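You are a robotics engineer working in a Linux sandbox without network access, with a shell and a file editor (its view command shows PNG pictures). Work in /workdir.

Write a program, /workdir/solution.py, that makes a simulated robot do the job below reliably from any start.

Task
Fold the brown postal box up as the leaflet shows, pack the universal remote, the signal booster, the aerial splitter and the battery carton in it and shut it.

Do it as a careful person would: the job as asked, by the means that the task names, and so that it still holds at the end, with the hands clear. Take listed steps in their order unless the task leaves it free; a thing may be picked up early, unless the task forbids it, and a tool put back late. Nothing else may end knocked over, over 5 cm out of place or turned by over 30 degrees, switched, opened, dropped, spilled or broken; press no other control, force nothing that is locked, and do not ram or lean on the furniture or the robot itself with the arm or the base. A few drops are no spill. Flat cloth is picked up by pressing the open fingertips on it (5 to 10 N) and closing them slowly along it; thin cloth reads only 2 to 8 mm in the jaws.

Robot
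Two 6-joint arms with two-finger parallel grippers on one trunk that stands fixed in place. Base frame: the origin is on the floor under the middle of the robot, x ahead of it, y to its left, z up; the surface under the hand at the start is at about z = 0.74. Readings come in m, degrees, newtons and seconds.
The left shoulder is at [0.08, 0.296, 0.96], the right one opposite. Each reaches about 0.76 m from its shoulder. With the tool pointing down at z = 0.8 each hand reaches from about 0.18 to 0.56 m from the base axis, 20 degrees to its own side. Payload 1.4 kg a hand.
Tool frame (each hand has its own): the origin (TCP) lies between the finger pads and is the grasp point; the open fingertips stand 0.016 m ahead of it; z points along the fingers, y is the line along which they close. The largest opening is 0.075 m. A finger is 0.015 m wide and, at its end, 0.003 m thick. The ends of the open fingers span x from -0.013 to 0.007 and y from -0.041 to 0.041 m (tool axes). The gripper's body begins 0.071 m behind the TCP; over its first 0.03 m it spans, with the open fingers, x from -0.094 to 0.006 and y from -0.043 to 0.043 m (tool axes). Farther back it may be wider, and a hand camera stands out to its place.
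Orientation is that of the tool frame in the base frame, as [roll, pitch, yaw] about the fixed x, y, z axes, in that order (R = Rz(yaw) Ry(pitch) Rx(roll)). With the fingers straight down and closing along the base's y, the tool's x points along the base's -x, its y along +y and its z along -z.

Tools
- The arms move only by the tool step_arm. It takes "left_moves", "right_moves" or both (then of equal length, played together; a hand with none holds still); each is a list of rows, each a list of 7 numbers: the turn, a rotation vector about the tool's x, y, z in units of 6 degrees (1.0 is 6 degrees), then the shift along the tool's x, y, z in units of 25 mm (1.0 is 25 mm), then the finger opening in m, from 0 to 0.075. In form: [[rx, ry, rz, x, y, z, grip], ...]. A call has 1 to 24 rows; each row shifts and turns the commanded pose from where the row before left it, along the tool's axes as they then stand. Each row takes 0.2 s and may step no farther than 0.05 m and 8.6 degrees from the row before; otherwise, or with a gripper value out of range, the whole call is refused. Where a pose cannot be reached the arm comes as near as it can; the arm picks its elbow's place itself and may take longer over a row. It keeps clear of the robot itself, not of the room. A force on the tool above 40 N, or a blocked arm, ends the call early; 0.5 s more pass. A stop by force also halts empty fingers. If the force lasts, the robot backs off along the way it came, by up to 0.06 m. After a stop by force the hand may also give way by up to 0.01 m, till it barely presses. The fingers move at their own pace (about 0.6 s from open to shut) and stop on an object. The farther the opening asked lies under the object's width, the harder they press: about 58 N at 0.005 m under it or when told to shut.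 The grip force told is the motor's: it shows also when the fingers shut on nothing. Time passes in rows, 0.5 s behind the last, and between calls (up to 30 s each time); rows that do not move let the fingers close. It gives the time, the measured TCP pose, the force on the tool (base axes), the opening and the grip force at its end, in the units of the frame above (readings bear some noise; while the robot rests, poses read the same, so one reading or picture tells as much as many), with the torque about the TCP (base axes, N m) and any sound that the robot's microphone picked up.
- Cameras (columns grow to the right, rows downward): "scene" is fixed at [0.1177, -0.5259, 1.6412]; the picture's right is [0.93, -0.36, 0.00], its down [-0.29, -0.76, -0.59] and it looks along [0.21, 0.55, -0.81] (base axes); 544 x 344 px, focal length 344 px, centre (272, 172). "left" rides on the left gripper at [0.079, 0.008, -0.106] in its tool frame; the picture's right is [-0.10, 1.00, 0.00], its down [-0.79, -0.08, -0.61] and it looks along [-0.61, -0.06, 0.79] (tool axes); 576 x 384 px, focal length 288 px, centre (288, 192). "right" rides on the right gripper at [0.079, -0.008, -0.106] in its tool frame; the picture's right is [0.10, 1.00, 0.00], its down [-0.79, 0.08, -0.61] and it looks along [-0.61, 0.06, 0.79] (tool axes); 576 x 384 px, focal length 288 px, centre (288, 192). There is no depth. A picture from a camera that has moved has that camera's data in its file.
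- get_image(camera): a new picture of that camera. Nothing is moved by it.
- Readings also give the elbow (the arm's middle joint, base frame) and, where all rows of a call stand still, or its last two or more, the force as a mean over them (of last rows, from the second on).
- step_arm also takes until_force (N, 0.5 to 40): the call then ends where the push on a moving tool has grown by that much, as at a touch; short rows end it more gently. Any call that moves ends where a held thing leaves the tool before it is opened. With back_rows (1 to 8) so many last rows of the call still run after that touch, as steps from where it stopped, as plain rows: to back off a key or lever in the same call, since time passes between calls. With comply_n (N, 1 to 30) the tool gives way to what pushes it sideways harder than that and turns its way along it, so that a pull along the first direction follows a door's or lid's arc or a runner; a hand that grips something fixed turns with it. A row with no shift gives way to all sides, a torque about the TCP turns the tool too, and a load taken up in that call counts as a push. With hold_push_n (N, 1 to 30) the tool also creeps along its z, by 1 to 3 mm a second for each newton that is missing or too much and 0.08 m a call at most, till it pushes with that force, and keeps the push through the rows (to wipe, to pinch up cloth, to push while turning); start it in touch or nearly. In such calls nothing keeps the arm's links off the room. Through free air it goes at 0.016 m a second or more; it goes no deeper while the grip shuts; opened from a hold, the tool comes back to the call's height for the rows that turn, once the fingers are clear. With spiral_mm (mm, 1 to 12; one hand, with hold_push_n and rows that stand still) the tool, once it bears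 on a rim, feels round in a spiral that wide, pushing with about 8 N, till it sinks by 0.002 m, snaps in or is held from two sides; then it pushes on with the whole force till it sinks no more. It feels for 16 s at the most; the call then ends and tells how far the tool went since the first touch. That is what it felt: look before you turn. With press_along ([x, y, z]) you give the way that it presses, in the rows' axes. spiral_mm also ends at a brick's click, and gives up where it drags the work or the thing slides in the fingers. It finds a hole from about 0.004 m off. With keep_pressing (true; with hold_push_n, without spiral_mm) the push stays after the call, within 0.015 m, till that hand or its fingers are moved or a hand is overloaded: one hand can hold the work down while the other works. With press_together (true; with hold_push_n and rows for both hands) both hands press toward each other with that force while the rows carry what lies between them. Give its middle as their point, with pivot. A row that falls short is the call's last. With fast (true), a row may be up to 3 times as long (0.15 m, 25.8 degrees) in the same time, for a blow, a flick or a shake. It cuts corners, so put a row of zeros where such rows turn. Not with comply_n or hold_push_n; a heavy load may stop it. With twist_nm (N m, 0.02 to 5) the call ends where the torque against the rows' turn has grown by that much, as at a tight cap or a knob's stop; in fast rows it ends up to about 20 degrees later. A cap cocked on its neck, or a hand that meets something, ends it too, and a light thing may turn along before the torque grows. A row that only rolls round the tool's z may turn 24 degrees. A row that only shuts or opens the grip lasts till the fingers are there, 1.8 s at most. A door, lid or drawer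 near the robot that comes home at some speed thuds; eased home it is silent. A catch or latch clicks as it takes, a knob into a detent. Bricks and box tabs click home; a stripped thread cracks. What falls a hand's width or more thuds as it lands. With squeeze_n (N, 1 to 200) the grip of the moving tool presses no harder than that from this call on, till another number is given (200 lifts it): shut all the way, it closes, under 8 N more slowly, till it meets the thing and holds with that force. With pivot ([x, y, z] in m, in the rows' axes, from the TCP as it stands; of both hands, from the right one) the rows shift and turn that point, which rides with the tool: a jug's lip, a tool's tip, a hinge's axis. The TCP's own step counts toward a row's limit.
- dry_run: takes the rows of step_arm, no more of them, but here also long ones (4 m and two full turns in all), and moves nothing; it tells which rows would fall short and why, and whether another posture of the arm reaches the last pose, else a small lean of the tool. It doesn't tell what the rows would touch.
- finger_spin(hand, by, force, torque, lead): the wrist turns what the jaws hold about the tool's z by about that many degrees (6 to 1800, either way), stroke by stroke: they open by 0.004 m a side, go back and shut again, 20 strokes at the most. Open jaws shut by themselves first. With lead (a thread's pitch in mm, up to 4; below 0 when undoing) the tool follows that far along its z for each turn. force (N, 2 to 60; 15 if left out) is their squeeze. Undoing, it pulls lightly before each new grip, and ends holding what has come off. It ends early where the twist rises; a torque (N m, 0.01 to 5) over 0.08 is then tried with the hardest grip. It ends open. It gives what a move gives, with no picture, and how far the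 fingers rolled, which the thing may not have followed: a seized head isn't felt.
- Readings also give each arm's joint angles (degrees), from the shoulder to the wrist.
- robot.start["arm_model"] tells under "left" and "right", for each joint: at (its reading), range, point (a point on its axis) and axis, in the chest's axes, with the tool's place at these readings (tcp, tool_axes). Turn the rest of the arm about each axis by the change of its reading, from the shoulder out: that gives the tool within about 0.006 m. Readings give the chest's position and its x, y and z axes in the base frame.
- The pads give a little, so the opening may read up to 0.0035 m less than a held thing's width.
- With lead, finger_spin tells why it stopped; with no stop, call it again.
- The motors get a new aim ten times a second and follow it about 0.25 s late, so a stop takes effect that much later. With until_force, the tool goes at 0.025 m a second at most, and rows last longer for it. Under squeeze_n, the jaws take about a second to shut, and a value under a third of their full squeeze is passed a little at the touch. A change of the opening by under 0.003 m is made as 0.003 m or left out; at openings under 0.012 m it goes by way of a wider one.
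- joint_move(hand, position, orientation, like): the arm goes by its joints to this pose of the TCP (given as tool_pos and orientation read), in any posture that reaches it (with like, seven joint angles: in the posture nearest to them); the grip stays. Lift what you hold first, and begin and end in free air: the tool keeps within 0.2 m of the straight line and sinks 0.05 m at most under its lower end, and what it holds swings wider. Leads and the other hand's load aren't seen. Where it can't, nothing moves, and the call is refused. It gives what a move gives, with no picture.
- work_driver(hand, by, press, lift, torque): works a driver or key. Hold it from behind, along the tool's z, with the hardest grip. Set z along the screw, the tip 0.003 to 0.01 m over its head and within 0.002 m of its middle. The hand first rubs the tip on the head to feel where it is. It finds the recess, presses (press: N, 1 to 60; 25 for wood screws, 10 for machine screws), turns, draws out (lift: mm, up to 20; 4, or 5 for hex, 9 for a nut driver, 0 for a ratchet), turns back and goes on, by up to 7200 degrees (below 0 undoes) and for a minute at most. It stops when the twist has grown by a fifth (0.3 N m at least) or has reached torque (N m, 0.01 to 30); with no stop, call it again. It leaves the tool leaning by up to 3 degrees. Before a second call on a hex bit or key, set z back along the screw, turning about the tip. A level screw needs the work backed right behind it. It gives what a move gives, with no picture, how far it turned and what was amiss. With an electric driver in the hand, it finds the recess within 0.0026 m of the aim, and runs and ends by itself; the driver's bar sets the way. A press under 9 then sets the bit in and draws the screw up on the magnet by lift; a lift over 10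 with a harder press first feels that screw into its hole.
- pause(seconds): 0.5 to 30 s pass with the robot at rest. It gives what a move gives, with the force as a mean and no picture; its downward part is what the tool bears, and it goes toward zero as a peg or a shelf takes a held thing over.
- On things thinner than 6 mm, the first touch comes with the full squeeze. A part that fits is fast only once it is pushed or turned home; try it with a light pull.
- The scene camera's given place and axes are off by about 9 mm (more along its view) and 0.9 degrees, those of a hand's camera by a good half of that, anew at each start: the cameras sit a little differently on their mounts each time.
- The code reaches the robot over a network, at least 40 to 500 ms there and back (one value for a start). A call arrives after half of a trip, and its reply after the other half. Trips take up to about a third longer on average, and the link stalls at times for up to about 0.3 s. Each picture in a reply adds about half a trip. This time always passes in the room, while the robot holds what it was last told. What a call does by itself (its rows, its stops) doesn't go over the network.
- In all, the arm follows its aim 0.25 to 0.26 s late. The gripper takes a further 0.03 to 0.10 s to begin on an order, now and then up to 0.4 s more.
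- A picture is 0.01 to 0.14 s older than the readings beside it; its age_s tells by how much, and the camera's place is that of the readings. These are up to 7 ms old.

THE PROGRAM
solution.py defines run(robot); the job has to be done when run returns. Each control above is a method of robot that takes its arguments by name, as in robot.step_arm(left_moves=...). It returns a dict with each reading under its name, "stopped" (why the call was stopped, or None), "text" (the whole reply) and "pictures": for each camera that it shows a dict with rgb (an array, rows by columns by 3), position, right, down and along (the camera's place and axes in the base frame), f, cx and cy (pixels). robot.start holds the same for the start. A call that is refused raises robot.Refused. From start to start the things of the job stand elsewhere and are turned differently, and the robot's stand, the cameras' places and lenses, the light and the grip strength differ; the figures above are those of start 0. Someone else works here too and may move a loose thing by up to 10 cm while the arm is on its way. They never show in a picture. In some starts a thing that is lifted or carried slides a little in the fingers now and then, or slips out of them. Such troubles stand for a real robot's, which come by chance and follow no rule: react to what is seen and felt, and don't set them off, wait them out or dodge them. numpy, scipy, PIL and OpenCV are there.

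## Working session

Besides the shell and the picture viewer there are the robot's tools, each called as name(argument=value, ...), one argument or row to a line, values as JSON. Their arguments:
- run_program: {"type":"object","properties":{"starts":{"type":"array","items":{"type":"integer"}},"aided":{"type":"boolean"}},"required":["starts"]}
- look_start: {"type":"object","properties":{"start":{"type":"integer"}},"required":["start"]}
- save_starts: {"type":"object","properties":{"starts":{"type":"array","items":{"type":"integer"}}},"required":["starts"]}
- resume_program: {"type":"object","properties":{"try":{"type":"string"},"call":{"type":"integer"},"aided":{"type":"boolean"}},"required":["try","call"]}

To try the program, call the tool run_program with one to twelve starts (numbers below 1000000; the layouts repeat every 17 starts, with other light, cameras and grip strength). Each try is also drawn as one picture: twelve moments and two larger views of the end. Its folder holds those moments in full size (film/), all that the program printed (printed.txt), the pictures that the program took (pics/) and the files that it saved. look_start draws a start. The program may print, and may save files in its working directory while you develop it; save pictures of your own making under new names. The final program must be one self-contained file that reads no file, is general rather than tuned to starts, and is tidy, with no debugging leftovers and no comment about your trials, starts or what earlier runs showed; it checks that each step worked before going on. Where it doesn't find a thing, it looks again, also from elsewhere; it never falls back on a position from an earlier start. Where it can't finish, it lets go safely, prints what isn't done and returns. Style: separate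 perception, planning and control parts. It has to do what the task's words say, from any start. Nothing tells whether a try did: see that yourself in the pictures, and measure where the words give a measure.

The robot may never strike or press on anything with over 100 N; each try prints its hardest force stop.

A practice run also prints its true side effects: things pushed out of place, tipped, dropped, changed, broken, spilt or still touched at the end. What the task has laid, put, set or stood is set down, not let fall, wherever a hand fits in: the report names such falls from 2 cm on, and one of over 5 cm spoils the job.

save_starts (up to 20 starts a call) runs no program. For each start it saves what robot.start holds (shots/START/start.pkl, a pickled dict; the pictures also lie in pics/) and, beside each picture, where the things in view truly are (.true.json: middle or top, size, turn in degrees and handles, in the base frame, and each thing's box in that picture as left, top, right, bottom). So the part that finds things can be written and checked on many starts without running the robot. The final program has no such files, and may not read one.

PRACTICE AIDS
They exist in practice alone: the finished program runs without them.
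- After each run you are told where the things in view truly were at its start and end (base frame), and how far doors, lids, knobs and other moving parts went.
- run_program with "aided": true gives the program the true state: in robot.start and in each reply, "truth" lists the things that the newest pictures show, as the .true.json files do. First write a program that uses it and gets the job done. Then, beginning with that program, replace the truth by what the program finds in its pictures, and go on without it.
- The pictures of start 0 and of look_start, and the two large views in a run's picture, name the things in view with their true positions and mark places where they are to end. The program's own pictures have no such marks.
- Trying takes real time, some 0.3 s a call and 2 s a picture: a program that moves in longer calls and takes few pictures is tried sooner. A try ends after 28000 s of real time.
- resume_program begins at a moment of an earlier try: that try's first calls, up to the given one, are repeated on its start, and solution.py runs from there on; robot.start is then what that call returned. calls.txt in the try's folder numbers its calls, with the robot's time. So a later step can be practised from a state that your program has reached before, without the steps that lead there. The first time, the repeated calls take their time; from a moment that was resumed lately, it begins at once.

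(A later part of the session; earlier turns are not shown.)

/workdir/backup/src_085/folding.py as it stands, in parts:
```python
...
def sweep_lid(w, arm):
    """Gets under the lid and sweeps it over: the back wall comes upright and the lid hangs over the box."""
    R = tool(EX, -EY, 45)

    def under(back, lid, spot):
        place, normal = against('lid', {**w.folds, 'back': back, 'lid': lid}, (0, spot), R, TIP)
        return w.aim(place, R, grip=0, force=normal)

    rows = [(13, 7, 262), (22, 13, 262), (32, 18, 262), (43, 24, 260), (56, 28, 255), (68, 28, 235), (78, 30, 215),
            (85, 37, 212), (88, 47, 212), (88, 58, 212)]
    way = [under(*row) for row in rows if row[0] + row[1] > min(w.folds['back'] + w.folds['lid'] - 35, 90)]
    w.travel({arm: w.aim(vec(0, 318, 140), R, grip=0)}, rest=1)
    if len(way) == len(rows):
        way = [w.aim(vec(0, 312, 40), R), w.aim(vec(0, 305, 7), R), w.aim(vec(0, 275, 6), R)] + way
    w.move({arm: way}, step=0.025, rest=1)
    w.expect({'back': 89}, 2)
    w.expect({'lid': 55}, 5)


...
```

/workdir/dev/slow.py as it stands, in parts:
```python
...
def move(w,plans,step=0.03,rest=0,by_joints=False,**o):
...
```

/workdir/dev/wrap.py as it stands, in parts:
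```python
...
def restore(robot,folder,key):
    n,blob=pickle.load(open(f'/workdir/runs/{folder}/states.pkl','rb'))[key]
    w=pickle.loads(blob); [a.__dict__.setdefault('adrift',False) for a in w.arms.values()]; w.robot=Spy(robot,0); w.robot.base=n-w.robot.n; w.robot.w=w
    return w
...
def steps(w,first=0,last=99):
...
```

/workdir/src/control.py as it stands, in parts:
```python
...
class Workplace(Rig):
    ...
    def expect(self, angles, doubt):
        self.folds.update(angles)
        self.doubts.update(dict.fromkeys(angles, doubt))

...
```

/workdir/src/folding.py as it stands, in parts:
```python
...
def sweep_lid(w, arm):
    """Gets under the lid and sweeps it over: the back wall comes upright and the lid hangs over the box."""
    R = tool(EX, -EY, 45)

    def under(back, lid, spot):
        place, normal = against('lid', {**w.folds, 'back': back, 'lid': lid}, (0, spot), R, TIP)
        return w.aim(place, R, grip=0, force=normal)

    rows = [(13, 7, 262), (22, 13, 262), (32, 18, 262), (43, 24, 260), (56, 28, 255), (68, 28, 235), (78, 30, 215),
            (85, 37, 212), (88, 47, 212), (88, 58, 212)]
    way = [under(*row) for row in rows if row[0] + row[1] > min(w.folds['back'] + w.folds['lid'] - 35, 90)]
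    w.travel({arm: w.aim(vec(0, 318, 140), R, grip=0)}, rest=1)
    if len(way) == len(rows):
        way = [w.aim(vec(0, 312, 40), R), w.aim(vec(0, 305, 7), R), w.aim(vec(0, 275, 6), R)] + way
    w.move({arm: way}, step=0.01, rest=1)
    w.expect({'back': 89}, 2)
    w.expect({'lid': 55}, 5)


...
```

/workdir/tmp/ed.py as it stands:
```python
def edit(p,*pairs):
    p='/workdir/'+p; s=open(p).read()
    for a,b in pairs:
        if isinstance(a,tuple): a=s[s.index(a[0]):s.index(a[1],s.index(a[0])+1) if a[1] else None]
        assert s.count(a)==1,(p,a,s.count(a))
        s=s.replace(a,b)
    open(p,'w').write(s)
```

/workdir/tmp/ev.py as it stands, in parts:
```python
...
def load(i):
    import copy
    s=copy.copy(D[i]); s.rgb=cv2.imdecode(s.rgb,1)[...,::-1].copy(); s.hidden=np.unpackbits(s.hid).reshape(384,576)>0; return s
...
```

```bash
cd /workdir && cat dev/wrap.py dev/full.py dev/slow.py build.py; cat src/control.py
```

```text
"""Development wrapper: logs truth against what the program measures, saves states for resuming."""
import sys; sys.path.insert(0,'/workdir/src')
import pickle, traceback, time
from job import *
import control, job
np.set_printoptions(precision=1,suppress=True,linewidth=200)
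NAMES={'inner wall':'inner','wall top':'rim','lid flap':'flap','front wall':'front','lid':'lid','back wall':'back'}
LOG=open('log.txt','w'); SHOTS=[]; STATES={}; TRACE={}; TRACE_KEYS=[]
def log(*a): print(*a,file=LOG,flush=True)
class Spy:
    def __init__(s,robot,base): s.r=robot; s.base=base; s.start=robot.start; s.Refused=robot.Refused; s.truth={}; s.w=None; s.t=0; s.fresh={}; s.fmax=0
    @property
    def n(s): return s.r._n-1+s.base
    def __getattr__(s,k):
        f=getattr(s.r,k)
        def call(**kw):
            w=s.w
            if w is not None and s.t:
                pass
            r=f(**kw); s.t=r.get('time',s.t)
            if r.get('truth'): s.fresh={t['name']:t for t in r['truth']}; s.truth.update(s.fresh)
            if k=='joint_move': log(f'  [{s.n}] ANCHOR',kw['hand'],(np.array(r[kw['hand']+'_tool_pos'])-kw['position'])*1000)
            if k=='step_arm':
                who=[x.name for x in traceback.extract_stack()[:-1] if 'src/' in x.filename and x.name not in('play','move','travel','<lambda>','run_there')][-2:]
                txt=''
                for h in SIDE:
                    if h+'_moves' in kw: txt+=' %s p%s F%s o%.1f'%(h[0],(np.array(r[h+'_tool_pos'])-[0,0,.74])*1000,np.array(r[h+'_wrist_force']).round(),r[h+'_opening']*1000)+(' G%.0f'%r[h+'_grasp_force'] if r[h+'_opening']>.001 and r[h+'_grasp_force']>2 else '')
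                if 'click' in r['text']: txt+=' CLICK*%d'%r['text'].count('click')
                if TRACE and any(k_ in '/'.join(who) for k_ in TRACE):
                    cam=TRACE[[k_ for k_ in TRACE if k_ in '/'.join(who)][0]]
                    q=s.r.get_image(camera=cam); s.fresh={t['name']:t for t in q['truth']}; s.truth.update(s.fresh)
                    txt+=' >> '+fs(true_folds(w),TRACE_KEYS or None)
                    sh=Shot(cam,q['pictures'][cam]); sh.n=s.n; SHOTS.append(sh)
                log(f'  [{s.n}] t{s.t:.0f}','/'.join(who),len(kw.get('left_moves') or kw['right_moves']),txt,r['stopped'] or '',r.get('sound') or '', re.search(r'.*out of reach.*',r['text']).group(0)[:300] if 'out of reach' in r['text'] else '')
            return r
        return call
def true_folds(w,fresh=True):
    T=w.robot.fresh if fresh else w.robot.truth; out={}; far='left' if np.linalg.det(w.box)>0 else 'right'
    for k,t in T.items():
        if 'now' not in t: continue
        k=k.replace('brown postal box ',''); a,_,b=k.partition(' ')
        out[(b.replace('lid ','')+('-' if a==far else '+')) if a in('left','right') else NAMES.get(k,k)]=t['now']
    return out
def true_box(w):
    t=w.robot.truth.get('brown postal box')
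    return t and box_frame(*t['centre'][:2],t['yaw']+90)
def fs(d,keys=None): return ' '.join('%s=%.0f'%(k.replace('front ','f').replace('back ','b'),v) for k,v in d.items() if abs(v)>1 and (keys is None or k in keys))
_look=Workplace.look
def look(w,arm,*a,**k):
    before=(w.box,dict(w.folds),dict(w.doubts))
    try: return _look(w,arm,*a,**k)
    finally:
        f=w.fit; tb=true_box(w); txt=''
        if tb is not None and hasattr(w,'gauge'):
            e=inv(w.gauge@tb)@w.box; txt='boxerr %s %.1f'%(e[:2,3]/MM,heading(e[:,0]))
        tf=true_folds(w); bad={k:w.folds[k] for k in tf if abs(tf[k]-w.folds[k])>5}
        log(f'  [{w.robot.n}] LOOK {arm.name[0]} sup {f.support} ag {f.against} shift',arm.shift/MM,'dbox',(inv(before[0])@w.box)[:2,3]/MM,txt,'| true',fs(tf),'| off',{k:round(v) for k,v in bad.items()})
        SHOTS[-1].ctx=before; SHOTS[-1].args=(a,k); SHOTS[-1].tf=tf
Workplace.look=look
_shoot=Rig.shoot
def shoot(w,arm):
    s=_shoot(w,arm); s.cam0=s.camera; s.n=w.robot.n; s.truth=w.robot.fresh; SHOTS.append(s); return s
Rig.shoot=shoot
import handling
_sight=handling.sight
def sight(w,arm,name,*a):
    s=_sight(w,arm,name,*a); t=w.robot.truth.get(name)
    txt='none' if s is None else 'q%.1f ov%.2f sh%.2f moved %s'%(s.quality,s.overlap,s.share,(s.place[:2,3]-w.places[name][:2,3])/MM)
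    if s is not None and t: txt+=' err %s'%((s.place[:3,3]-apply(w.gauge,t['centre']))[:2]/MM)
    log(f'  [{w.robot.n}] SIGHT {arm.name[0]} {name}',txt); return s
handling.sight=sight
def save(w,key):
    r=w.robot; w.robot=None; f=getattr(w,'fit',None); w.fit=None
    STATES[key]=(r.n,pickle.dumps(w)); w.robot=r; w.fit=f
    pickle.dump(STATES,open('states.pkl','wb'))
def restore(robot,folder,key):
    n,blob=pickle.load(open(f'/workdir/runs/{folder}/states.pkl','rb'))[key]
    w=pickle.loads(blob); [a.__dict__.setdefault('adrift',False) for a in w.arms.values()]; w.robot=Spy(robot,0); w.robot.base=n-w.robot.n; w.robot.w=w
    return w
def fresh(robot):
    w=Workplace(Spy(robot,0)); w.robot.w=w; return w
def report(w,tag):
    tb=true_box(w); txt=''
    if tb is not None and w.box is not None:
        if not hasattr(w,'gauge'): w.gauge=w.box@inv(tb)
        txt='box(%.0f,%.0f,%.0f) '%(*w.box[:2,3]/MM,heading(w.box[:,1]))+fs(true_folds(w,False))
        for n in w.packed:
            t=w.robot.truth[n]; txt+=' %s%s/%.0f'%(n[-4:],apply(inv(tb),t['centre'])/MM,wrap(t['yaw']-heading(tb[:,0]),90))
    log(f'== [{w.robot.n}] t{w.robot.t:.0f} {tag}:',txt)
    return txt
def dump():
    for s in SHOTS:
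        s.__dict__.pop('card_and_background',None)
        if s.rgb.ndim==3: s.rgb=cv2.imencode('.jpg',s.rgb[...,::-1],[cv2.IMWRITE_JPEG_QUALITY,97,cv2.IMWRITE_JPEG_SAMPLING_FACTOR,cv2.IMWRITE_JPEG_SAMPLING_FACTOR_444])[1].ravel()
    pickle.dump(SHOTS,open('shots.pkl','wb'))
def _print(*a):
    e=sys.exc_info()[1]
    where=[(x.name,x.lineno) for x in traceback.extract_tb(e.__traceback__)[2:-1]] if e else ''
    log('TROUBLE',*a,where); "test drop" in str(a[0]) or NOTES.append("[%d] %s"%(W[0].robot.n,str(a[0])[:90]))
job.print=_print; NOTES=[]; W=[None]
def steps(w,first=0,last=99):
    k=first; W[0]=w; txt=''
    try:
        for k,step in list(enumerate(STEPS))[first:last+1]:
            save(w,k); ok=carry_out(w,*step); txt=report(w,f'{k} {step[0]}')
            if not ok: print('FAILED',k,NOTES); return
        save(w,k+1); print('OK',k,NOTES,fs(true_folds(w,False)))
    except Exception as e:
        print('CRASH',k,repr(e),NOTES,[(x.name,x.lineno) for x in traceback.extract_tb(e.__traceback__)[1:]]); traceback.print_exc(file=LOG)
    finally: dump()
def adopt(robot,folder,key,call):
    """State of step `key`, but the robot is at a later call (hands in free air)."""
    w=restore(robot,folder,key); w.robot.base=call-(w.robot.n-w.robot.base); W[0]=w
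    for a in w.arms.values():
        a.update(robot.start); a.commanded=a.read; a.grip=a.opening if a.opening>.001 else 0; w.anchor(a)
    return w
import sys; sys.path.insert(0,'/workdir/dev')
from wrap import *
def run(robot):
    steps(fresh(robot))
"""Splits the moves of some functions into single aims and logs the true folds after each."""
from wrap import *
import control
_move=Rig.move; SLOW=[]
def move(w,plans,step=0.03,rest=0,by_joints=False,**o):
    who=traceback.extract_stack()[-2].name
    if who not in SLOW or len(plans)>1: return _move(w,plans,step,rest,by_joints,**o)
    (arm,aims),=plans.items(); aims=aims if isinstance(aims,list) else [aims]
    for i,a in enumerate(aims):
        _move(w,{arm:a},step,rest if i==len(aims)-1 else 0,by_joints,**o)
        tf={}
        for cam in (w.front_hand.name,'scene'):
            if not all(k in tf for k in('back','lid')):
                q=w.robot.get_image(camera=cam); tf.update(true_folds(w))
        log('     TRUE',who,i,fs(tf,['back','lid','wing+','wing-','back ear+','back ear-','flap']))
Rig.move=move
"""Joins the modules in src/ into one file."""
import re,sys
HEAD='''"""Folds the brown postal box up as its leaflet shows, packs the four things in it and shuts it.

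The parts, in order: geometry, models, perception, control, planning, the steps, and the job that runs them.
"""
'''
parts=[]
for m in 'geometry models perception control planning surveying handling folding job'.split():
    s=open(f'/workdir/src/{m}.py').read()
    parts.append(re.sub(r'\Afrom \w+ import \*\n+','',s).strip('\n'))
text=HEAD+'\n\n\n'.join(parts)+'\n'
text=text.replace("        self.fit = fit\n","")
open(sys.argv[1] if len(sys.argv)>1 else '/workdir/solution.py','w').write(text)
from perception import *

# ======================================================================================================================
# Control
# ======================================================================================================================


class Trouble(Exception):
    """A step has not worked out."""


class Aim:
    """A wanted tool pose in the base frame, with the opening and the force that a point of the tool is to exert."""

    def __init__(self, T, grip=None, force=(0, 0, 0), point=TIP):
        self.T, self.grip, self.force, self.point = T, grip, np.array(force, float), point


class Arm:
    """One arm's readings, its calibration, and the pose that it was last told."""

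    def __init__(self, name, start):
        self.name = name
        self.update(start)
        self.commanded, self.grip, self.adrift = self.read, OPEN, False
        self.given_mount = self.mount = inv(self.read) @ Shot(name, start['pictures'][name]).camera
        self.offsets, self.gains, self.hidden = np.zeros(6), np.ones(3), None
        self.shift, self.twist = vec(), np.eye(3)

    def update(self, reading):
        own = {key[len(self.name) + 1:]: value for key, value in reading.items() if key.startswith(self.name)}
        self.read = pose(own['tool_pos'], Rotation.from_euler('xyz', own['orientation'], degrees=True).as_matrix())
        self.joints = inverse(self.name, self.read)
        if self.joints is None:
            self.joints = np.delete(own['joint angles'], 2)
        self.opening, self.force = own['opening'], np.array(own.get('mean force', own['wrist_force']))

    def modelled(self, joints):
        return forward(self.name, joints + self.offsets + sag(self.name, joints))

    def pose(self):
        """Where the tool truly is: by the calibration, and by what the last look has added to it."""
        T = self.modelled(self.joints)
        return pose(T[:3, 3] + self.shift, self.twist @ T[:3, :3])

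    def command(self, aim):
        """The pose to command so that the soft joints put the tool at the aim and exert its force there."""
        T = pose(aim.T[:3, 3] - self.shift, self.twist.T @ aim.T[:3, :3])
        q = inverse(self.name, T)
        if q is None:
            raise Trouble(f'the {self.name} arm cannot reach {T[:3, 3].round(2)}')
        torque = jacobian(self.name, q).T @ np.r_[aim.force, np.cross(T[:3, :3] @ aim.point, aim.force)]
        q = q - self.offsets - sag(self.name, q) + np.degrees(torque / JOINT_STIFFNESS)
        return forward(self.name, np.clip(q, JOINT_LIMITS[:, 0] + 1.5, JOINT_LIMITS[:, 1] - 1.5))

    def within_reach(self, T):
        """The pose, moved toward the shoulder if the arm would have to stretch out for it."""
        out = unit((T[:3, 3] - shoulder(self.name)) * [1, 1, 0])
        for nearer in (shifted(T, -back * out) for back in np.arange(0, 0.15, 0.01)):
            q = inverse(self.name, nearer)
            if q is not None and q[2] > JOINT_LIMITS[2, 0] + 12:
                return nearer
        return T

    def track(self, aims, step, by_joints):
        """The rows' poses and openings that lead through the aims."""
        rows, last, grip = [], self.commanded, self.grip
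        for aim in aims if isinstance(aims, list) else [aims]:
            T, before, grip = self.command(aim), grip, grip if aim.grip is None else aim.grip
            a, b = inverse(self.name, last), inverse(self.name, T)
            if b is None:
                raise Trouble(f'the {self.name} arm cannot reach {T[:3, 3].round(2)}')
            for count in range(1, 200):
                shares = np.arange(count + 1) / count
                way = [forward(self.name, a + t * (b - a)) if by_joints and a is not None else blend(last, T, t)
                       for t in shares]
                if all(distance <= step and angle <= 8 for distance, angle in map(gap, way, way[1:])):
                    break
            rows += [(P, before + t * (grip - before) if grip else 0) for P, t in zip(way[1:], shares[1:])]
            last = T
        return rows

    def row(self, T, grip):
        """The step_arm row toward a pose."""
        distance, angle = gap(self.commanded, T)
        T = blend(self.commanded, T, 1 / max(1, distance / 0.049, angle / 8.5))
        D = inv(self.commanded) @ T
        self.commanded, self.grip = T, float(np.clip(grip, 0, OPEN))
        return [*(log_rot(D[:3, :3]) / 6).tolist(), *(D[:3, 3] / 0.025).tolist(), self.grip]


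class Rig:
    """The robot: moves both arms and takes pictures."""

    def __init__(self, robot):
        self.robot = robot
        self.arms = {name: Arm(name, robot.start) for name in SIDE}
        self.clicks, self.carrying, self.grasp = 0, None, None

    def other(self, arm):
        return self.arms['left' if arm.name == 'right' else 'right']

    def note(self, reading):
        self.clicks += reading['text'].count('click')
        for arm in self.arms.values():
            arm.update(reading)
        return reading

    def play(self, tracks, **options):
        """Plays {arm: [(pose, opening), ...]}, a row for each."""
        count = max(len(track) for track in tracks.values())
        tracks = {arm: track + track[-1:] * (count - len(track)) for arm, track in tracks.items()}
        done = 0
        while done < count:
            rows = {arm.name + '_moves': [arm.row(*row) for row in track[done:done + 24]] for arm, track in tracks.items()}
            reading = self.note(self.robot.step_arm(**rows, **options))
            short = re.search(r'(left|right) hand out of reach.*?row (\d+).*?short by ([\d.]+) m and ([\d.]+)', reading['text'])
            if reading['stopped']:
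                for arm in self.arms.values():      # a stop leaves both arms where they are, so both are led on again
                    tracks.setdefault(arm, [(arm.commanded, arm.grip)] * count)
                    arm.commanded, arm.adrift = arm.read, True
                if 'held thing' not in reading['stopped']:
                    raise Trouble(reading['stopped'])
                if self.carrying:
                    raise Trouble(f'the {self.carrying} slipped out of the fingers')
                row = re.search(r'row (\d+)', reading['stopped'])
                done = min(done + max(1, int(row.group(1)) - 1 if row else 1), count - 1)
            elif short:
                done += int(short.group(2))
                for arm, track in tracks.items():
                    arm.commanded, arm.adrift = track[done - 1][0], True
                if float(short.group(3)) > 0.006 or float(short.group(4)) > 3:
                    self.arms[short.group(1)].commanded = self.arms[short.group(1)].read
                    raise Trouble(f'the {short.group(1)} arm cannot take a pose')
            else:
                done += 24

    def anchor(self, arm):
        """After a stop the rows go on from a pose that is only roughly known; a move by the joints sets it anew."""
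        T = arm.commanded
        angles = Rotation.from_matrix(T[:3, :3]).as_euler('xyz', degrees=True)
        try:
            self.note(self.robot.joint_move(hand=arm.name, position=T[:3, 3].tolist(), orientation=angles.tolist(),
                                            like=np.insert(arm.joints, 2, 0).tolist()))
            arm.adrift = False
        except self.robot.Refused:
            pass

    def move(self, plans, step=0.03, rest=0, by_joints=False, **options):
        """Leads each arm through its aims, at most `step` a row, and stays for `rest` rows."""
        tracks = {arm: arm.track(aims, step, by_joints) for arm, aims in plans.items()}
        self.play({arm: rows + rows[-1:] * rest for arm, rows in tracks.items()}, **options)

    def travel(self, plans, rest=0):
        """A longer move through free air."""
        for arm in plans:
            arm.shift, arm.twist = vec(), np.eye(3)
        self.move(plans, step=0.045, rest=rest, by_joints=True)
        for arm in plans:
            if arm.adrift:
                self.anchor(arm)

    def rise(self, *arms, height=0.11):
        poses = {arm: arm.pose() for arm in arms}
        self.move({arm: Aim(arm.within_reach(shifted(T, vec(z=max(0, TABLE + height - T[2, 3]))))) for arm, T in poses.items()})

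    def withdraw(self):
        """Loosens the jaws and draws each hand back along its fingers; one that is shut holds the work down till last."""
        self.play({arm: [(arm.commanded, arm.opening + 0.012 * (arm.opening > 0.001))] * 3 for arm in self.arms.values()})
        for arm in sorted(self.arms.values(), key=lambda arm: -arm.opening):
            T = arm.pose()
            if T[2, 3] < TABLE + 0.19:
                self.move({arm: [Aim(T), Aim(arm.within_reach(T @ pose(vec(z=-0.06), np.eye(3))))]}, step=0.012, squeeze_n=200)

    def shoot(self, arm):
        shot = Shot(arm.name, self.robot.get_image(camera=arm.name)['pictures'][arm.name], arm.given_mount)
        if shot.joints is None:
            shot.joints = arm.joints
        arm.joints = shot.joints
        return self.located(shot)

    def located(self, shot):
        """The shot with its camera's pose and colours by the calibration."""
        arm = self.arms[shot.name]
        shot.camera, shot.gains = arm.modelled(shot.joints) @ arm.mount, arm.gains
        if arm.hidden is not None:
            shot.hidden = arm.hidden if arm.opening > OPEN - 0.004 else filled_in(arm.hidden)
        return shot


class Workplace(Rig):
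    """The robot with what it knows of the table, the box and the things."""

    def __init__(self, robot):
        super().__init__(robot)
        self.box = self.front_hand = self.lid_hand = self.far_place = self.near_place = None
        self.edge = self.table = self.leaflet = None
        self.folds, self.doubts = dict(FLAT), dict(FLAT)
        self.places, self.packed = {}, []

    def expect(self, angles, doubt):
        self.folds.update(angles)
        self.doubts.update(dict.fromkeys(angles, doubt))

    def aim(self, place, R, point=TIP, grip=None, force=(0, 0, 0)):
        """Puts a point of the tool at a place of the box frame (mm), with the tool's axes R in that frame."""
        handed = np.array([1, np.linalg.det(self.box).round(), 1])
        return Aim(self.box @ pose(np.asarray(place) * MM - R @ point, R * handed), grip, self.box[:3, :3] @ force,
                   point * handed)

    def look(self, arm, guesses=({},), slide=(0.003, 1.0), leeway=0.6):
        """Brings the box's place, its folds and the arm's pose up to date by a picture from that hand."""
        shot, reaches = self.shoot(arm), (36, 28, 20, 10, 5, 3) if slide[0] > 0.005 else (20, 10, 5, 3)
        fit = max((OutlineFit(shot, shot.camera, self.box, {**self.folds, **guess}, self.doubts, slide, (0.0015, 0.4),
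                              reaches) for guess in guesses), key=lambda fit: fit.merit)
        self.fit = fit
        if fit.against > max(15, leeway * fit.support):
            raise Trouble('the box is not where, or not as, it was last seen')
        if fit.support >= 12:
            seen, modelled = fit.camera @ inv(arm.mount), shot.camera @ inv(arm.mount)
            arm.shift, arm.twist = seen[:3, 3] - modelled[:3, 3], seen[:3, :3] @ modelled[:3, :3].T
            self.box, self.folds, shot.camera = fit.box, fit.folds, fit.camera
            self.doubts = {name: doubt and max(doubt, 1.5) for name, doubt in fit.doubts.items()}
        return shot
```

```bash
cd /workdir && ls runs | tail -15; grep -a -E "TRUE|==|TROUBLE" runs/086_start76/log.txt | head -60; echo; W=200 tmp/lg 087_start76 440 470 | head -50; python - <<'E'
import pickle
s=pickle.load(open('runs/085_start76/states.pkl','rb'))
print({k:v[0] for k,v in s.items()})
E
cat src/models.py | sed -n 1,146p
```

```text
082_start72
083_start70
084_start70
085_start73
085_start74
085_start75
085_start76
085_start77
085_start78
085_start79
085_start80
085_start81
085_start82
086_start76
087_start76
     TRUE swing_lid 0 wing+=94 flap=65
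     TRUE swing_lid 1 wing+=90 flap=65
     TRUE swing_lid 0 wing+=90 lid=3 flap=65
     TRUE swing_lid 1 wing+=90 lid=8 flap=65
     TRUE swing_lid 2 wing+=90 lid=10 flap=65
     TRUE swing_lid 3 wing+=90 lid=12 flap=65
     TRUE swing_lid 4 wing+=90 lid=15 flap=65
     TRUE swing_lid 5 wing+=90 lid=18 flap=65 bear+=81
     TRUE swing_lid 6 wing+=90 lid=23 flap=65 bear+=82
     TRUE swing_lid 7 wing+=90 lid=27 flap=65 bear+=82
     TRUE swing_lid 0 wing+=90 lid=27 flap=65 bear+=82
     TRUE swing_lid 1 wing+=90 lid=24 flap=65 bear+=82
     TRUE swing_lid 2 wing+=90 lid=20 flap=65
     TRUE swing_lid 3 wing+=90 lid=16 flap=65
     TRUE swing_lid 4 wing+=90 lid=12 flap=65
     TRUE swing_lid 5 wing+=90 lid=9 flap=65
     TRUE swing_lid 0 wing+=90 flap=65 lid=9
     TRUE sweep_lid 0 flap=65 lid=9 wing+=90 wing-=98
     TRUE sweep_lid 1 flap=65 lid=9 wing-=98
     TRUE sweep_lid 2 flap=65 lid=9 wing+=90 wing-=98
     TRUE sweep_lid 3 flap=65 lid=11 wing-=98 wing+=90
     TRUE sweep_lid 4 flap=65 lid=17 wing-=98 wing+=90
     TRUE sweep_lid 5 flap=65 lid=24 wing-=98 wing+=90
     TRUE sweep_lid 6 flap=65 lid=39 wing-=98 wing+=90
     TRUE sweep_lid 7 flap=65 lid=42 wing+=90 wing-=98
     TRUE sweep_lid 8 lid=43 flap=65 wing-=98 wing+=90
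     TRUE sweep_lid 9 lid=42 flap=65 wing+=90 wing-=98 back=68
     TRUE sweep_lid 10 lid=42 flap=65 wing+=90 wing-=98 back=80
     TRUE sweep_lid 11 lid=42 flap=65 wing+=90 back=90 wing-=98
     TRUE sweep_lid 12 lid=52 flap=65 back=90 wing+=90 wing-=98
== [559] t868 16 shutting the lid: box(400,30,-91) side+=89 bear+=89 fear+=90 rim=90 inner=89 back=88 front=89 bear-=90 side-=89 fear-=90 flap=87 wing+=90 lid=92 wing-=98 mote[ -6.5 -31.1  12. ]/0 rton[17.5 29.3 11. ]/1 ster[-49.6  34.1  14. ]/0 tter[55.4 33.  11. ]/0

 [445] t762 stand_by/rise 1 r p[327 4.1 116.4] F[0 0 2] o75.0 
 [446] t765 stand_by/reach 11 r p[291 -348.8 200.7] F[3 -1 0] o75.0 
 [447] t767 carry_out/shut_lid 9 l p[395.4 127.1 113.9] F[-2 0 2] o0.0 
 [448] LOOK l sup 169 ag 0 shift [0.2 0 1.5] dbox [0.9 0.4] be [0.3 0.2] -0.0 | true rim=90 front=89 inner=89 side-=89 side+=89 bear-=86 bear+=81 flap=65 wing+=94 | off {'bear+': 88}
 [449] t769 shut_lid/press 2 l p[393.3 126.5 75.2] F[0 -0 1] o0.0 
 [450] t771 shut_lid/press 7 l p[394.4 127.6 60.4] F[-2 0 13] o0.0 
 [451] t774 shut_lid/swing_lid 14 r p[298.5 -203.3 83.3] F[0 -1 2] o40.0 
 [452] LOOK r sup 173 ag 17 shift [0.7 0.3 0.3] dbox [1.5 1.7] be [1.8 1.9] -0.3 | true rim=90 front=89 inner=89 wing+=94 fear-=90 fear+=90 flap=65 side-=89 side+=89 | off {}
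 [453] t777 shut_lid/swing_lid 7 r p[294.9 -204 32.5] F[0 -1 4] o2.0 G51 
 [454] t780 shut_lid/swing_lid 11 r p[295.7 -133 133] F[-1 -3 0] o2.0 G51 
 [455] t784 shut_lid/swing_lid 13 r p[295.4 -186.3 78] F[2 1 -0] o40.0 
 [456] t785 shut_lid/swing_lid 5 r p[298.1 -185.7 167] F[-0 -0 -2] o40.0 
 [458] t789 shut_lid/sweep_lid 14 r p[389.4 -297.8 149.5] F[-4 2 1] o0.0 >> lid=8 
 [460] t794 shut_lid/sweep_lid 24 r p[390.3 -233.5 61.3] F[2 -3 -2] o0.0 >> lid=14 wing+=91 
 [462] t800 shut_lid/sweep_lid 24 r p[389.9 -65.3 157.6] F[-0 -1 3] o0.0 >> lid=79 wing+=91 
 [464] t804 shut_lid/sweep_lid 12 r p[389.4 2.5 106.5] F[-3 -4 2] o0.0 >> lid=105 wing+=113 back=42 
 [465] t807 carry_out/shut_lid 11 l p[393.4 149.6 179.6] F[-0 0 -2] o50.0 
 [466] LOOK l sup 157 ag 7 shift [1.3 0.2 -5.6] dbox [4.5 -6.6] be [6.4 -4.6] 0.6 | true lid=106 flap=65 wing+=112 wing-=121 back=42 bear+=159 bear-=151 rim=90 side+=89 inner=89 | off {'lid': 67, 'win
 [467] t811 carry_out/shut_lid 15 l p[385.5 108 125.1] F[4 -2 -0] o48.0 
 [468] t813 carry_out/shut_lid 10 r p[383.2 -86.5 35.2] F[-1 -1 2] o0.0 
 [469] LOOK r sup 9 ag 46 shift [0 0 0] dbox [0 0] be [5.1 9.3] 0.6 | true back=19 lid=75 rim=90 bear+=93 bear-=86 inner=89 front=89 wing+=94 wing-=98 flap=65 | off {'back': 82, 'lid': 66, 'bear+': 88
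TROUBLE shutting the lid: the box is not where, or not as, it was last seen [('shut_lid', 512), ('look', 51)]
 [470] t815 free_hands/withdraw 3 l p[385.7 107.8 125.3] F[-0 -0 -1] o60.0 r p[383.4 -86.3 34.7] F[1 -1 2] o0.0 
{0: 0, 1: 42, 2: 102, 3: 137, 4: 152, 5: 167, 6: 181, 7: 196, 8: 210, 9: 295, 10: 321, 11: 347, 12: 372, 13: 391, 14: 408, 15: 427, 16: 444}
from geometry import *

# ======================================================================================================================
# Models of the arms, the box and the things to pack
# ======================================================================================================================

TABLE = 0.74
SIDE = {'left': 1.0, 'right': -1.0}
UPPER_ARM, FOREARM, FOREARM_BEND, WRIST, HAND, HAND_OFFSET = 0.264, 0.2523, 13.76, 0.074, 0.167, 0.044
JOINT_LIMITS = np.array([[-148, 173], [-88, 118], [FOREARM_BEND + 15, 175], [-88, 88], [2, 178], [-118, 118]])
JOINT_STIFFNESS = np.array([300, 300, 300, 15, 15, 6.0])    # N m per radian
JOINT_GIVE = np.array([0, 1.2, 2.0, 5.0, 7.0, 8.0])         # degrees per m of the hand's lever
HAND_MASS_CENTRE = vec(-0.025, 0, -0.11)
OPEN = 0.075
TIP = vec(z=0.016)                                          # the end of the shut fingers in the tool frame


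def shoulder(hand):
    return vec(0.06, 0.3 * SIDE[hand], 0.96)


def forward(hand, q):
    """The tool's pose for six joint angles."""
    s = SIDE[hand]
    base = rot(EZ, -s * q[0])
    wrist = base @ rot(EY, q[1] + q[2] + q[3])
    R = wrist @ rot(EX, -s * (q[4] - 90)) @ rot(EZ, -s * q[5])
    arm = 0.02 * EX + UPPER_ARM * rot(EY, q[1])[:, 2] + FOREARM * rot(EY, q[1] + q[2] - FOREARM_BEND)[:, 2]
    return pose(shoulder(hand) + base @ arm + WRIST * wrist[:, 2] + HAND * R[:, 2] + HAND_OFFSET * R[:, 0], R)


def inverse(hand, T):
    """The elbow-up joint angles for a tool pose, or None where it is too far."""
    s, R = SIDE[hand], T[:3, :3]
    knuckle = T[:3, 3] - HAND * R[:, 2] - HAND_OFFSET * R[:, 0] - shoulder(hand)
    local = rot(EZ, -heading(knuckle)) @ R
    sideways = -np.degrees(np.arcsin(np.clip(local[1, 2], -1, 1)))
    pitch = np.degrees(np.arctan2(local[0, 2], local[2, 2])) % 360
    roll = heading(((rot(EY, pitch) @ rot(EX, sideways)).T @ local)[:, 0])
    up, out = knuckle[2] - WRIST * cos_sin(pitch)[0], np.hypot(*knuckle[:2]) - 0.02 - WRIST * cos_sin(pitch)[1]
    cosine = (out ** 2 + up ** 2 - UPPER_ARM ** 2 - FOREARM ** 2) / (2 * UPPER_ARM * FOREARM)
    if abs(cosine) > 1:
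        return None
    bend = np.degrees(np.arccos(cosine))
    lean = heading((up, out)) - heading((UPPER_ARM + FOREARM * cosine, FOREARM * cos_sin(bend)[1]))
    elbow = bend + FOREARM_BEND
    return np.array([-s * heading(knuckle), lean, elbow, pitch - lean - elbow, 90 - s * sideways, -s * roll])


def joint_margin(hand, T):
    """How many degrees the joints stay from their limits at this pose."""
    q = inverse(hand, T)
    return -99.0 if q is None else min((q - JOINT_LIMITS[:, 0]).min(), (JOINT_LIMITS[:, 1] - q).min())


def jacobian(hand, q):
    T = forward(hand, q)
    moved = [forward(hand, q + 1e-3 * e) for e in np.eye(6)]
    return np.array([np.r_[U[:3, 3] - T[:3, 3], np.radians(log_rot(U[:3, :3] @ T[:3, :3].T))]
                     for U in moved]).T / np.radians(1e-3)


def sag(hand, q):
    """By how many degrees the hand's weight bends each joint beyond its reading."""
    return JOINT_GIVE * (jacobian(hand, q).T @ np.r_[-EZ, np.cross(forward(hand, q)[:3, :3] @ HAND_MASS_CENTRE, -EZ)])


# The box frame has its origin under the middle of the floor, y toward the lid and x toward the robot, so it is
# left-handed where the lid lies to the robot's left. Places in it are given in mm. Panels marked + are the near ones.
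CARD = 3.0


def blank_panels():
    """name: (parent, a point of its crease, the crease's axis, outline) on the flat blank, in m."""
    def both(half):
        return half + [(-x, y) for x, y in reversed(half)]

    panels = {
        'floor': (None, (0, 0), EX, both([(103, -81.7), (103, 81.6)])),
        'front': ('floor', (0, -81.7), -EX, both([(103, -130.7), (103, -81.7)])),
        'rim': ('front', (0, -130.7), -EX, both([(99, -137.5), (99, -130.7)])),
        'inner': ('rim', (0, -137.5), -EX,
                  both([(39, -185.3), (41, -188.3), (71, -188.3), (73, -185.3), (96.1, -185.3), (98.9, -137.5)])),
        'back': ('floor', (0, 81.6), EX, both([(103, 81.6), (103, 130.6)])),
        'lid': ('back', (0, 130.6), EX, both([(96.8, 130.6), (96.8, 283.5)])),
        'flap': ('lid', (0, 283.5), EX, both([(92.7, 283.5), (80.8, 325)])),
    }
    for s, tag in ((1, '+'), (-1, '-')):
        for name, parent, (x, y), axis, outline in (
                ('side', 'floor', (101.5, 0), -s * EY, [(101.5, -78.3), (150.8, -78.3), (150.8, 78.3), (101.5, 78.3)]),
                ('front ear', 'side' + tag, (0, -78.3), -EX,
                 [(104, -139), (138.6, -139), (148.8, -118.7), (148.8, -78.3), (104, -78.3)]),
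                ('back ear', 'side' + tag, (0, 78.3), EX,
                 [(104, 78.3), (149, 78.3), (149, 114.6), (138.9, 134.8), (104, 134.7)]),
                ('wing', 'lid', (96.8, 0), -s * EY,
                 [(96.8, 136), (112.6, 142.6), (125.5, 157.7), (138.4, 181.7), (138.4, 261.5), (96.8, 278.2)])):
            panels[name + tag] = (parent, (s * x, y), axis, [(s * u, v) for u, v in outline][::s])
    return {name: (parent, vec(*crease, CARD / 2) * MM, axis, np.array(outline) * MM)
            for name, (parent, crease, axis, outline) in panels.items()}


PANELS = blank_panels()
FLAT = dict.fromkeys(PANELS, 0.0)


def named(panel, s):
    return panel + ('+' if s > 0 else '-')


def panel_poses(folds):
    """Where each panel's flat coordinates lie in the box frame, for the given fold angles."""
    poses = {}
    for name, (parent, crease, axis, _) in PANELS.items():
        R = rot(axis, folds[name])
        poses[name] = poses[parent] @ pose(crease - R @ crease, R) if parent else np.eye(4)
    return poses


def box_frame(x, y, lid_heading):
    """The box frame for the middle of the floor and the direction in which the lid lies."""
    toward_lid = rot(EZ, lid_heading)[:, 0]
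    across = np.cross(toward_lid, EZ)
    return pose([x, y, TABLE], np.c_[across if across[0] < 0 else -across, toward_lid, EZ])


def block(x, y, low, high):
    return np.array([(i * x / 2, j * y / 2, z) for i in (-1, 1) for j in (-1, 1) for z in (low, high)]) * MM


def lying(x, y, yaw, level=TABLE):
    return pose([x, y, level], rot(EZ, yaw))


class Thing:
    """A thing to pack. The jaws close along its y; `seen` is the part that has its colour, `slot` its place in the box."""

    def __init__(self, size, seen, squeeze, slot, nudge):
        self.size, self.seen, self.squeeze, self.slot, self.nudge = vec(*size) * MM, block(*seen), squeeze, slot, nudge


THINGS = {
    'universal remote': Thing((140, 41, 19), (135, 40, 0, 18), 25, (0, -31), 0),
    'battery carton': Thing((31, 54, 16), (31, 54, 0, 16), 8, (18.5, 29), 0),
    'signal booster': Thing((92, 46, 22), (74, 46, 0, 22), 25, (-43, 29), -6),
    'aerial splitter': Thing((46, 48, 17), (20, 40, 16.5, 17), 25, (61, 25), 6),
}
```

```bash
cd /workdir && cat tmp/ed.py && python - <<'E'
import sys; sys.path.insert(0,'tmp')
from ed import edit
edit('src/folding.py',("    w.move({arm: way}, step=0.01, rest=1)\n    w.expect({'back': 89}, 2)","    w.move({arm: way}, step=0.025, rest=1)\n    w.expect({'back': 89}, 2)"))
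E
cat > solution.py <<'E'
import sys; sys.path.insert(0,'/workdir/dev')
from wrap import *
def run(robot):
    w=restore(robot,'085_start76',15); W[0]=w; job.ATTEMPTS=1
    steps(w,15,16)
E
```

```text
def edit(p,*pairs):
    p='/workdir/'+p; s=open(p).read()
    for a,b in pairs:
        if isinstance(a,tuple): a=s[s.index(a[0]):s.index(a[1],s.index(a[0])+1) if a[1] else None]
        assert s.count(a)==1,(p,a,s.count(a))
        s=s.replace(a,b)
    open(p,'w').write(s)
```

resume_program(
  try="085_start76",
  call=427,
  aided=true,
)

```text
start 76: the program ran to its end; ended at 838 s after 52 calls; force stops 0; side effects: none; picture: runs/088_start76/film.png
truly, at the start (base frame, m): brown postal box middle [0.484, -0.038, 0.741], turned 166.0 degrees; universal remote middle [0.585, 0.243, 0.749], turned -122.0 degrees; brown postal box inside top [0.484, -0.04, 0.743], turned 166.0 degrees; signal booster middle [0.361, -0.453, 0.751], turned -3.0 degrees; aerial splitter middle [0.636, -0.262, 0.748], turned -102.0 degrees; battery carton middle [0.351, 0.227, 0.748], turned 82.0 degrees; brown postal box right side middle [0.362, -0.007, 0.741], turned to 0.0 degrees (shut 90.0, open 0.0); brown postal box right front ear middle [0.389, 0.097, 0.741], turned to -0.0 degrees (shut 90.0, open 0.0); brown postal box right back ear middle [0.336, -0.109, 0.741], turned to 0.0 degrees (shut 90.0, open 0.0); brown postal box right lid wing middle [0.32, -0.213, 0.741], turned to 0.0 degrees (shut 90.0, open 0.0); brown postal box front wall middle [0.511, 0.065, 0.741], turned to -0.0 degrees (shut 90.0, open 0.0); brown postal box back wall middle [0.458, -0.141, 0.741], turned to -0.0 degrees (shut 90.0, open 0.0); brown postal box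 lid middle [0.433, -0.239, 0.741], turned to 0.0 degrees (shut 90.0, open 0.0); brown postal box wall top middle [0.518, 0.092, 0.741], turned to -0.0 degrees (shut 90.0, open 0.0); brown postal box inner wall middle [0.524, 0.119, 0.741], turned to -0.0 degrees (shut 90.0, open 0.0); brown postal box lid flap middle [0.409, -0.332, 0.741], turned to 0.0 degrees (shut 90.0, open 0.0)
truly, at the end (base frame, m): brown postal box middle [0.388, 0.048, 0.741], turned -180.0 degrees; universal remote middle [0.395, 0.077, 0.752], turned -90.0 degrees; brown postal box inside top [0.388, 0.046, 0.743], turned -180.0 degrees; signal booster middle [0.441, 0.014, 0.754], turned 91.0 degrees; aerial splitter middle [0.33, 0.022, 0.751], turned -90.0 degrees; battery carton middle [0.369, 0.019, 0.751], turned -180.0 degrees; brown postal box wall top middle [0.387, 0.126, 0.791], turned to 90.1 degrees (shut 90.0, open 0.0); brown postal box front wall middle [0.387, 0.13, 0.766], turned to 89.4 degrees (shut 90.0, open 0.0); brown postal box inner wall middle [0.387, 0.123, 0.766], turned to 89.1 degrees (shut 90.0, open 0.0); brown postal box lid flap middle [0.387, 0.119, 0.768], turned to 88.8 degrees (shut 90.0, open 0.0); brown postal box right side middle [0.286, 0.047, 0.766], turned to 89.4 degrees (shut 90.0, open 0.0); brown postal box lid middle [0.388, 0.042, 0.789], turned to 91.3 degrees (shut 90.0, open 0.0); brown postal box back wall middle [0.388, -0.034, 0.766], turned to 89.4 degrees (shut 90.0, open 0.0); brown postal box left side middle [0.49, 0.049, 0.766], turned to 89.2 degrees (shut 90.0, open 0.0)
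truly, parts that move: brown postal box right side turns from 90 (shut) to 0 (open) degrees: 0 at the start, 0 to 157.7 on the way, 89.4 at the end; brown postal box right front ear turns from 90 (shut) to 0 (open) degrees: -0 at the start, -67.9 to 155.1 on the way, 89.6 at the end; brown postal box right back ear turns from 90 (shut) to 0 (open) degrees: 0 at the start, -67.9 to 164.8 on the way, 89.6 at the end; brown postal box right lid wing turns from 90 (shut) to 0 (open) degrees: 0 at the start, 0 to 166.9 on the way, 91 at the end; brown postal box front wall turns from 90 (shut) to 0 (open) degrees: -0 at the start, -0.1 to 90.7 on the way, 89.4 at the end; brown postal box back wall turns from 90 (shut) to 0 (open) degrees: -0 at the start, -0.1 to 90.5 on the way, 89.4 at the end; brown postal box lid turns from 90 (shut) to 0 (open) degrees: 0 at the start, 0 to 91.3 on the way, 91.3 at the end; brown postal box wall top turns from 90 (shut) to 0 (open) degrees: -0 at the start, -0 to 98 on the way, 90.1 at the end
OK 16 [] bear-=90 side-=89 rim=90 back=89 inner=89 fear-=90 front=89 bear+=90 side+=89 fear+=90 wing-=89 flap=89 lid=91 wing+=91
```

```bash
cd /workdir && cp -r src backup/src_088 && cat src/geometry.py src/surveying.py
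```

```text
import re
from functools import cached_property, partial
from itertools import product

import cv2
import numpy as np
from scipy import ndimage
from scipy.spatial.transform import Rotation

# ======================================================================================================================
# Geometry
# ======================================================================================================================

MM = 0.001
EX, EY, EZ = np.eye(3)


def vec(x=0.0, y=0.0, z=0.0):
    return np.array([x, y, z], float)


def unit(v):
    return np.asarray(v, float) / np.linalg.norm(v)


def cos_sin(degrees):
    return np.cos(np.radians(degrees)), np.sin(np.radians(degrees))


def wrap(degrees, period=360):
    return (degrees + period / 2) % period - period / 2


def heading(v):
    return np.degrees(np.arctan2(v[1], v[0]))


def exp_rot(degrees):
    return cv2.Rodrigues(np.radians(np.asarray(degrees, float)))[0]


def log_rot(R):
    return Rotation.from_matrix(R).as_rotvec(degrees=True)


def rot(axis, degrees):
    return exp_rot(np.asarray(axis, float) * degrees)


def pose(p, R):
    T = np.eye(4)
    T[:3, :3], T[:3, 3] = R, p
    return T


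def inv(T):
    return pose(-T[:3, :3].T @ T[:3, 3], T[:3, :3].T)


def apply(T, points):
    return np.asarray(points, float) @ T[:3, :3].T + T[:3, 3]


def shifted(T, by):
    return pose(T[:3, 3] + by, T[:3, :3])


def blend(A, B, t):
    return pose(A[:3, 3] + t * (B[:3, 3] - A[:3, 3]), A[:3, :3] @ exp_rot(t * log_rot(A[:3, :3].T @ B[:3, :3])))


def gap(A, B):
    """The distance and the angle between two poses."""
    cosine = (np.trace(A[:3, :3].T @ B[:3, :3]) - 1) / 2
    return np.linalg.norm(A[:3, 3] - B[:3, 3]), np.degrees(np.arccos(np.clip(cosine, -1, 1)))


def within(outline, points):
    """Which of the points lie in the polygon."""
    a, b = outline, np.roll(outline, -1, 0)
    x, y = points[..., 0, None], points[..., 1, None]
    crosses = (a[:, 1] > y) != (b[:, 1] > y)
    at = a[:, 0] + (y - a[:, 1]) * (b[:, 0] - a[:, 0]) / np.where(a[:, 1] == b[:, 1], 1, b[:, 1] - a[:, 1])
    return (crosses & (x < at)).sum(-1) % 2 == 1


def least_squares(residuals, x, count, scale, rounds=3):
    """Gauss-Newton; outliers among the first `count` residuals lose their weight. Returns x and its covariance."""
    for _ in range(rounds):
        r = residuals(x)
        J = np.stack([(residuals(x + 1e-3 * e) - r) / 1e-3 for e in np.eye(len(x))], 1)
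        weight = np.ones(len(r))
        weight[:count] = 1 / (1 + (r[:count] / scale) ** 2)
        H = J.T @ (J * weight[:, None])
        x = x - np.linalg.solve(H, J.T @ (weight * r))
    return x, np.linalg.inv(H)
from planning import *

# ======================================================================================================================
# Steps: looking the table over
# ======================================================================================================================

# Views are given for the left hand, as x, y, z, facing, tilt and lean; the close ones from the middle of the blank.
WIDE_VIEWS = ((0.27, 0.36, 1.0, 30, -7, 0), (0.28, 0.27, 1.0, -50, -7, 0))
FAR_VIEWS = ((0.30, 0.31, 0.93, 5, 20, 0),)
SPARE_VIEWS = ((0.30, 0.30, 0.92, -30, 22, 0), (0.26, 0.42, 0.92, 60, 5, 0), (0.38, 0.36, 0.98, 10, 5, 0))
CLOSE_VIEWS = ((-0.06, 0.10, 0.12, -75, 10, 0), (-0.08, 0.13, 0.10, 0, 0, -35), (-0.08, 0.03, 0.20, -15, 0, 0),
               (-0.11, 0.0, 0.08, 0, -8, 0), (-0.04, -0.03, 0.10, -10, 15, -30), (-0.04, -0.03, 0.09, 55, 15, 0),
               (-0.07, 0.05, 0.10, 0, 5, 20))
STAND_BY = (0.29, 0.35, 0.94, 0, 0, 0)


def view(arm, x, y, z, facing, tilt, lean):
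    s = SIDE[arm.name]
    return gaze(x, s * y, z, s * facing, tilt, s * lean)


def reach(w, arm, aim, rest=0):
    """Travels to an aim, going straight in and out where the hand is far from the shoulder."""
    way = [drawn_in(arm, T) for T in (arm.pose(), aim.T) if gap(T, drawn_in(arm, T))[0] > 0.02]
    if gap(arm.pose(), aim.T)[0] < 0.15:
        way = []
    w.travel({arm: [Aim(shifted(T, vec(z=max(0, TABLE + 0.11 - T[2, 3]))), aim.grip) for T in way] + [aim]}, rest)


def stand_by(w, *arms):
    """Takes the hands up and to their own sides."""
    for arm in arms:
        if gap(arm.pose(), view(arm, *STAND_BY))[0] > 0.02:
            w.rise(arm)
            reach(w, arm, Aim(view(arm, *STAND_BY)))


def look_around(w, views):
    shots = []
    for row in views:
        w.travel({arm: Aim(view(arm, *row), OPEN) for arm in w.arms.values()}, rest=3)
        shots += [w.shoot(arm) for arm in w.arms.values()]
    return shots


def balance(w, shots):
    for arm in w.arms.values():
        arm.gains = white_balance([shot for shot in shots if shot.name == arm.name])
    for shot in shots:
        w.located(shot)


def note_things(w, shots, names):
    """Notes where these things are seen best. Returns those that are not seen."""
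    missing = []
    for name in names:
        sightings = [find_thing(shot, name, w.arms[shot.name].hidden) for shot in shots]
        best = max(filter(None, sightings), key=lambda sighting: sighting.quality, default=None)
        if best:
            w.places[name] = best.place
        else:
            w.places.pop(name, None)
            missing.append(name)
    return missing


def search(w, names, shots=()):
    """Finds the things in the pictures at hand, or in new ones from more and more places."""
    for views in (WIDE_VIEWS + FAR_VIEWS, SPARE_VIEWS):
        names = note_things(w, shots, names)
        if not names:
            return
        stand_by(w, *w.arms.values())
        shots = look_around(w, views)
    names = note_things(w, shots, names)
    if names:
        raise Trouble('cannot find the ' + ' and the '.join(names))


def survey(w):
    """Finds the blank, calibrates both arms on it and finds everything else."""
    arms = list(w.arms.values())
    shots = look_around(w, FAR_VIEWS + WIDE_VIEWS)
    balance(w, shots)
    scene = Shot('scene', w.robot.get_image(camera='scene')['pictures']['scene'])
    scene.gains = white_balance([scene])
    box, score = find_box(shots + [scene], [FLAT], range(0, 360, 4))
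    if score < 0.6:
        raise Trouble('cannot find the flat box')
    reversed_box, _ = find_box(shots + [scene], [FLAT], heading(-box[:, 1]) + np.arange(-20, 21, 4))
    x, y, _ = apply(box, vec(y=0.07))
    for arm in arms:
        stand_by(w, *arms)
        for dx, dy, dz, *angles in CLOSE_VIEWS:
            T = view(arm, np.clip(x + dx, 0.28, 0.345), np.clip(y * SIDE[arm.name] + dy, -0.03, 0.3), TABLE + dz, *angles)
            if joint_margin(arm.name, T) > 3:
                w.travel({arm: Aim(T)}, rest=3)
                shots.append(w.shoot(arm))
    stand_by(w, *arms)

    for arm in arms:
        arm.offsets, arm.mount = np.zeros(6), arm.given_mount
    balance(w, shots)
    results = [calibrate(shots, guess) for guess in (box, reversed_box)]      # from afar its two ends look alike
    w.box, calibrations, agreeing = max(results, key=lambda result: result[2])
    if agreeing < 6:
        raise Trouble('the pictures of the flat box do not agree')
    for arm in arms:
        arm.offsets, arm.mount = calibrations[arm.name]
        arm.hidden = find_gripper([shot for shot in shots if shot.name == arm.name])
    w.front_hand, w.lid_hand = sorted(arms, key=lambda arm: SIDE[arm.name] * w.box[1, 1])
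    shots = [w.located(shot) for shot in shots]
    w.edge, w.table = find_table(shots)
    if w.edge is None:
        raise Trouble("cannot find the table's edge")
    w.leaflet = find_leaflet(shots, w.edge)
    search(w, THINGS, shots)
    w.far_place, w.near_place = work_places(w)


def look_over(w, arm, y, guesses, slide=(0.006, 1.5)):
    """Looks at the box from well above a place on its middle line."""
    x, y, _ = apply(w.box, vec(y=y) * MM)
    T = view(arm, np.clip(x - 0.1, 0.28, 0.38), max(y * SIDE[arm.name], 0), TABLE + 0.22, -10, 0, 0)
    w.travel({arm: Aim(T, OPEN)}, rest=3)
    w.look(arm, guesses, slide, leeway=0.4)
    stand_by(w, arm)


def find_box_again(w, guesses=({},)):
    """Finds the box and its folds when they are not known for sure; the guesses tell how the folds may stand."""
    def look_closely():
        for arm, y, slide in ((w.lid_hand, 100, (0.02, 4.0)), (w.front_hand, -20, (0.006, 1.5))):
            w.doubts.update(dict.fromkeys(guesses[0], 8))
            look_over(w, arm, y, guesses, slide)

    stand_by(w, *w.arms.values())
    known, folds = w.box, dict(w.folds)
    try:
        look_closely()
    except Trouble:
        stand_by(w, *w.arms.values())
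        shots, headings = look_around(w, WIDE_VIEWS), heading(known[:, 1]) + np.arange(-48, 49, 3)
        w.box, w.folds = find_box(shots, [{**folds, **guess} for guess in guesses], headings)[0], folds
        look_closely()
```

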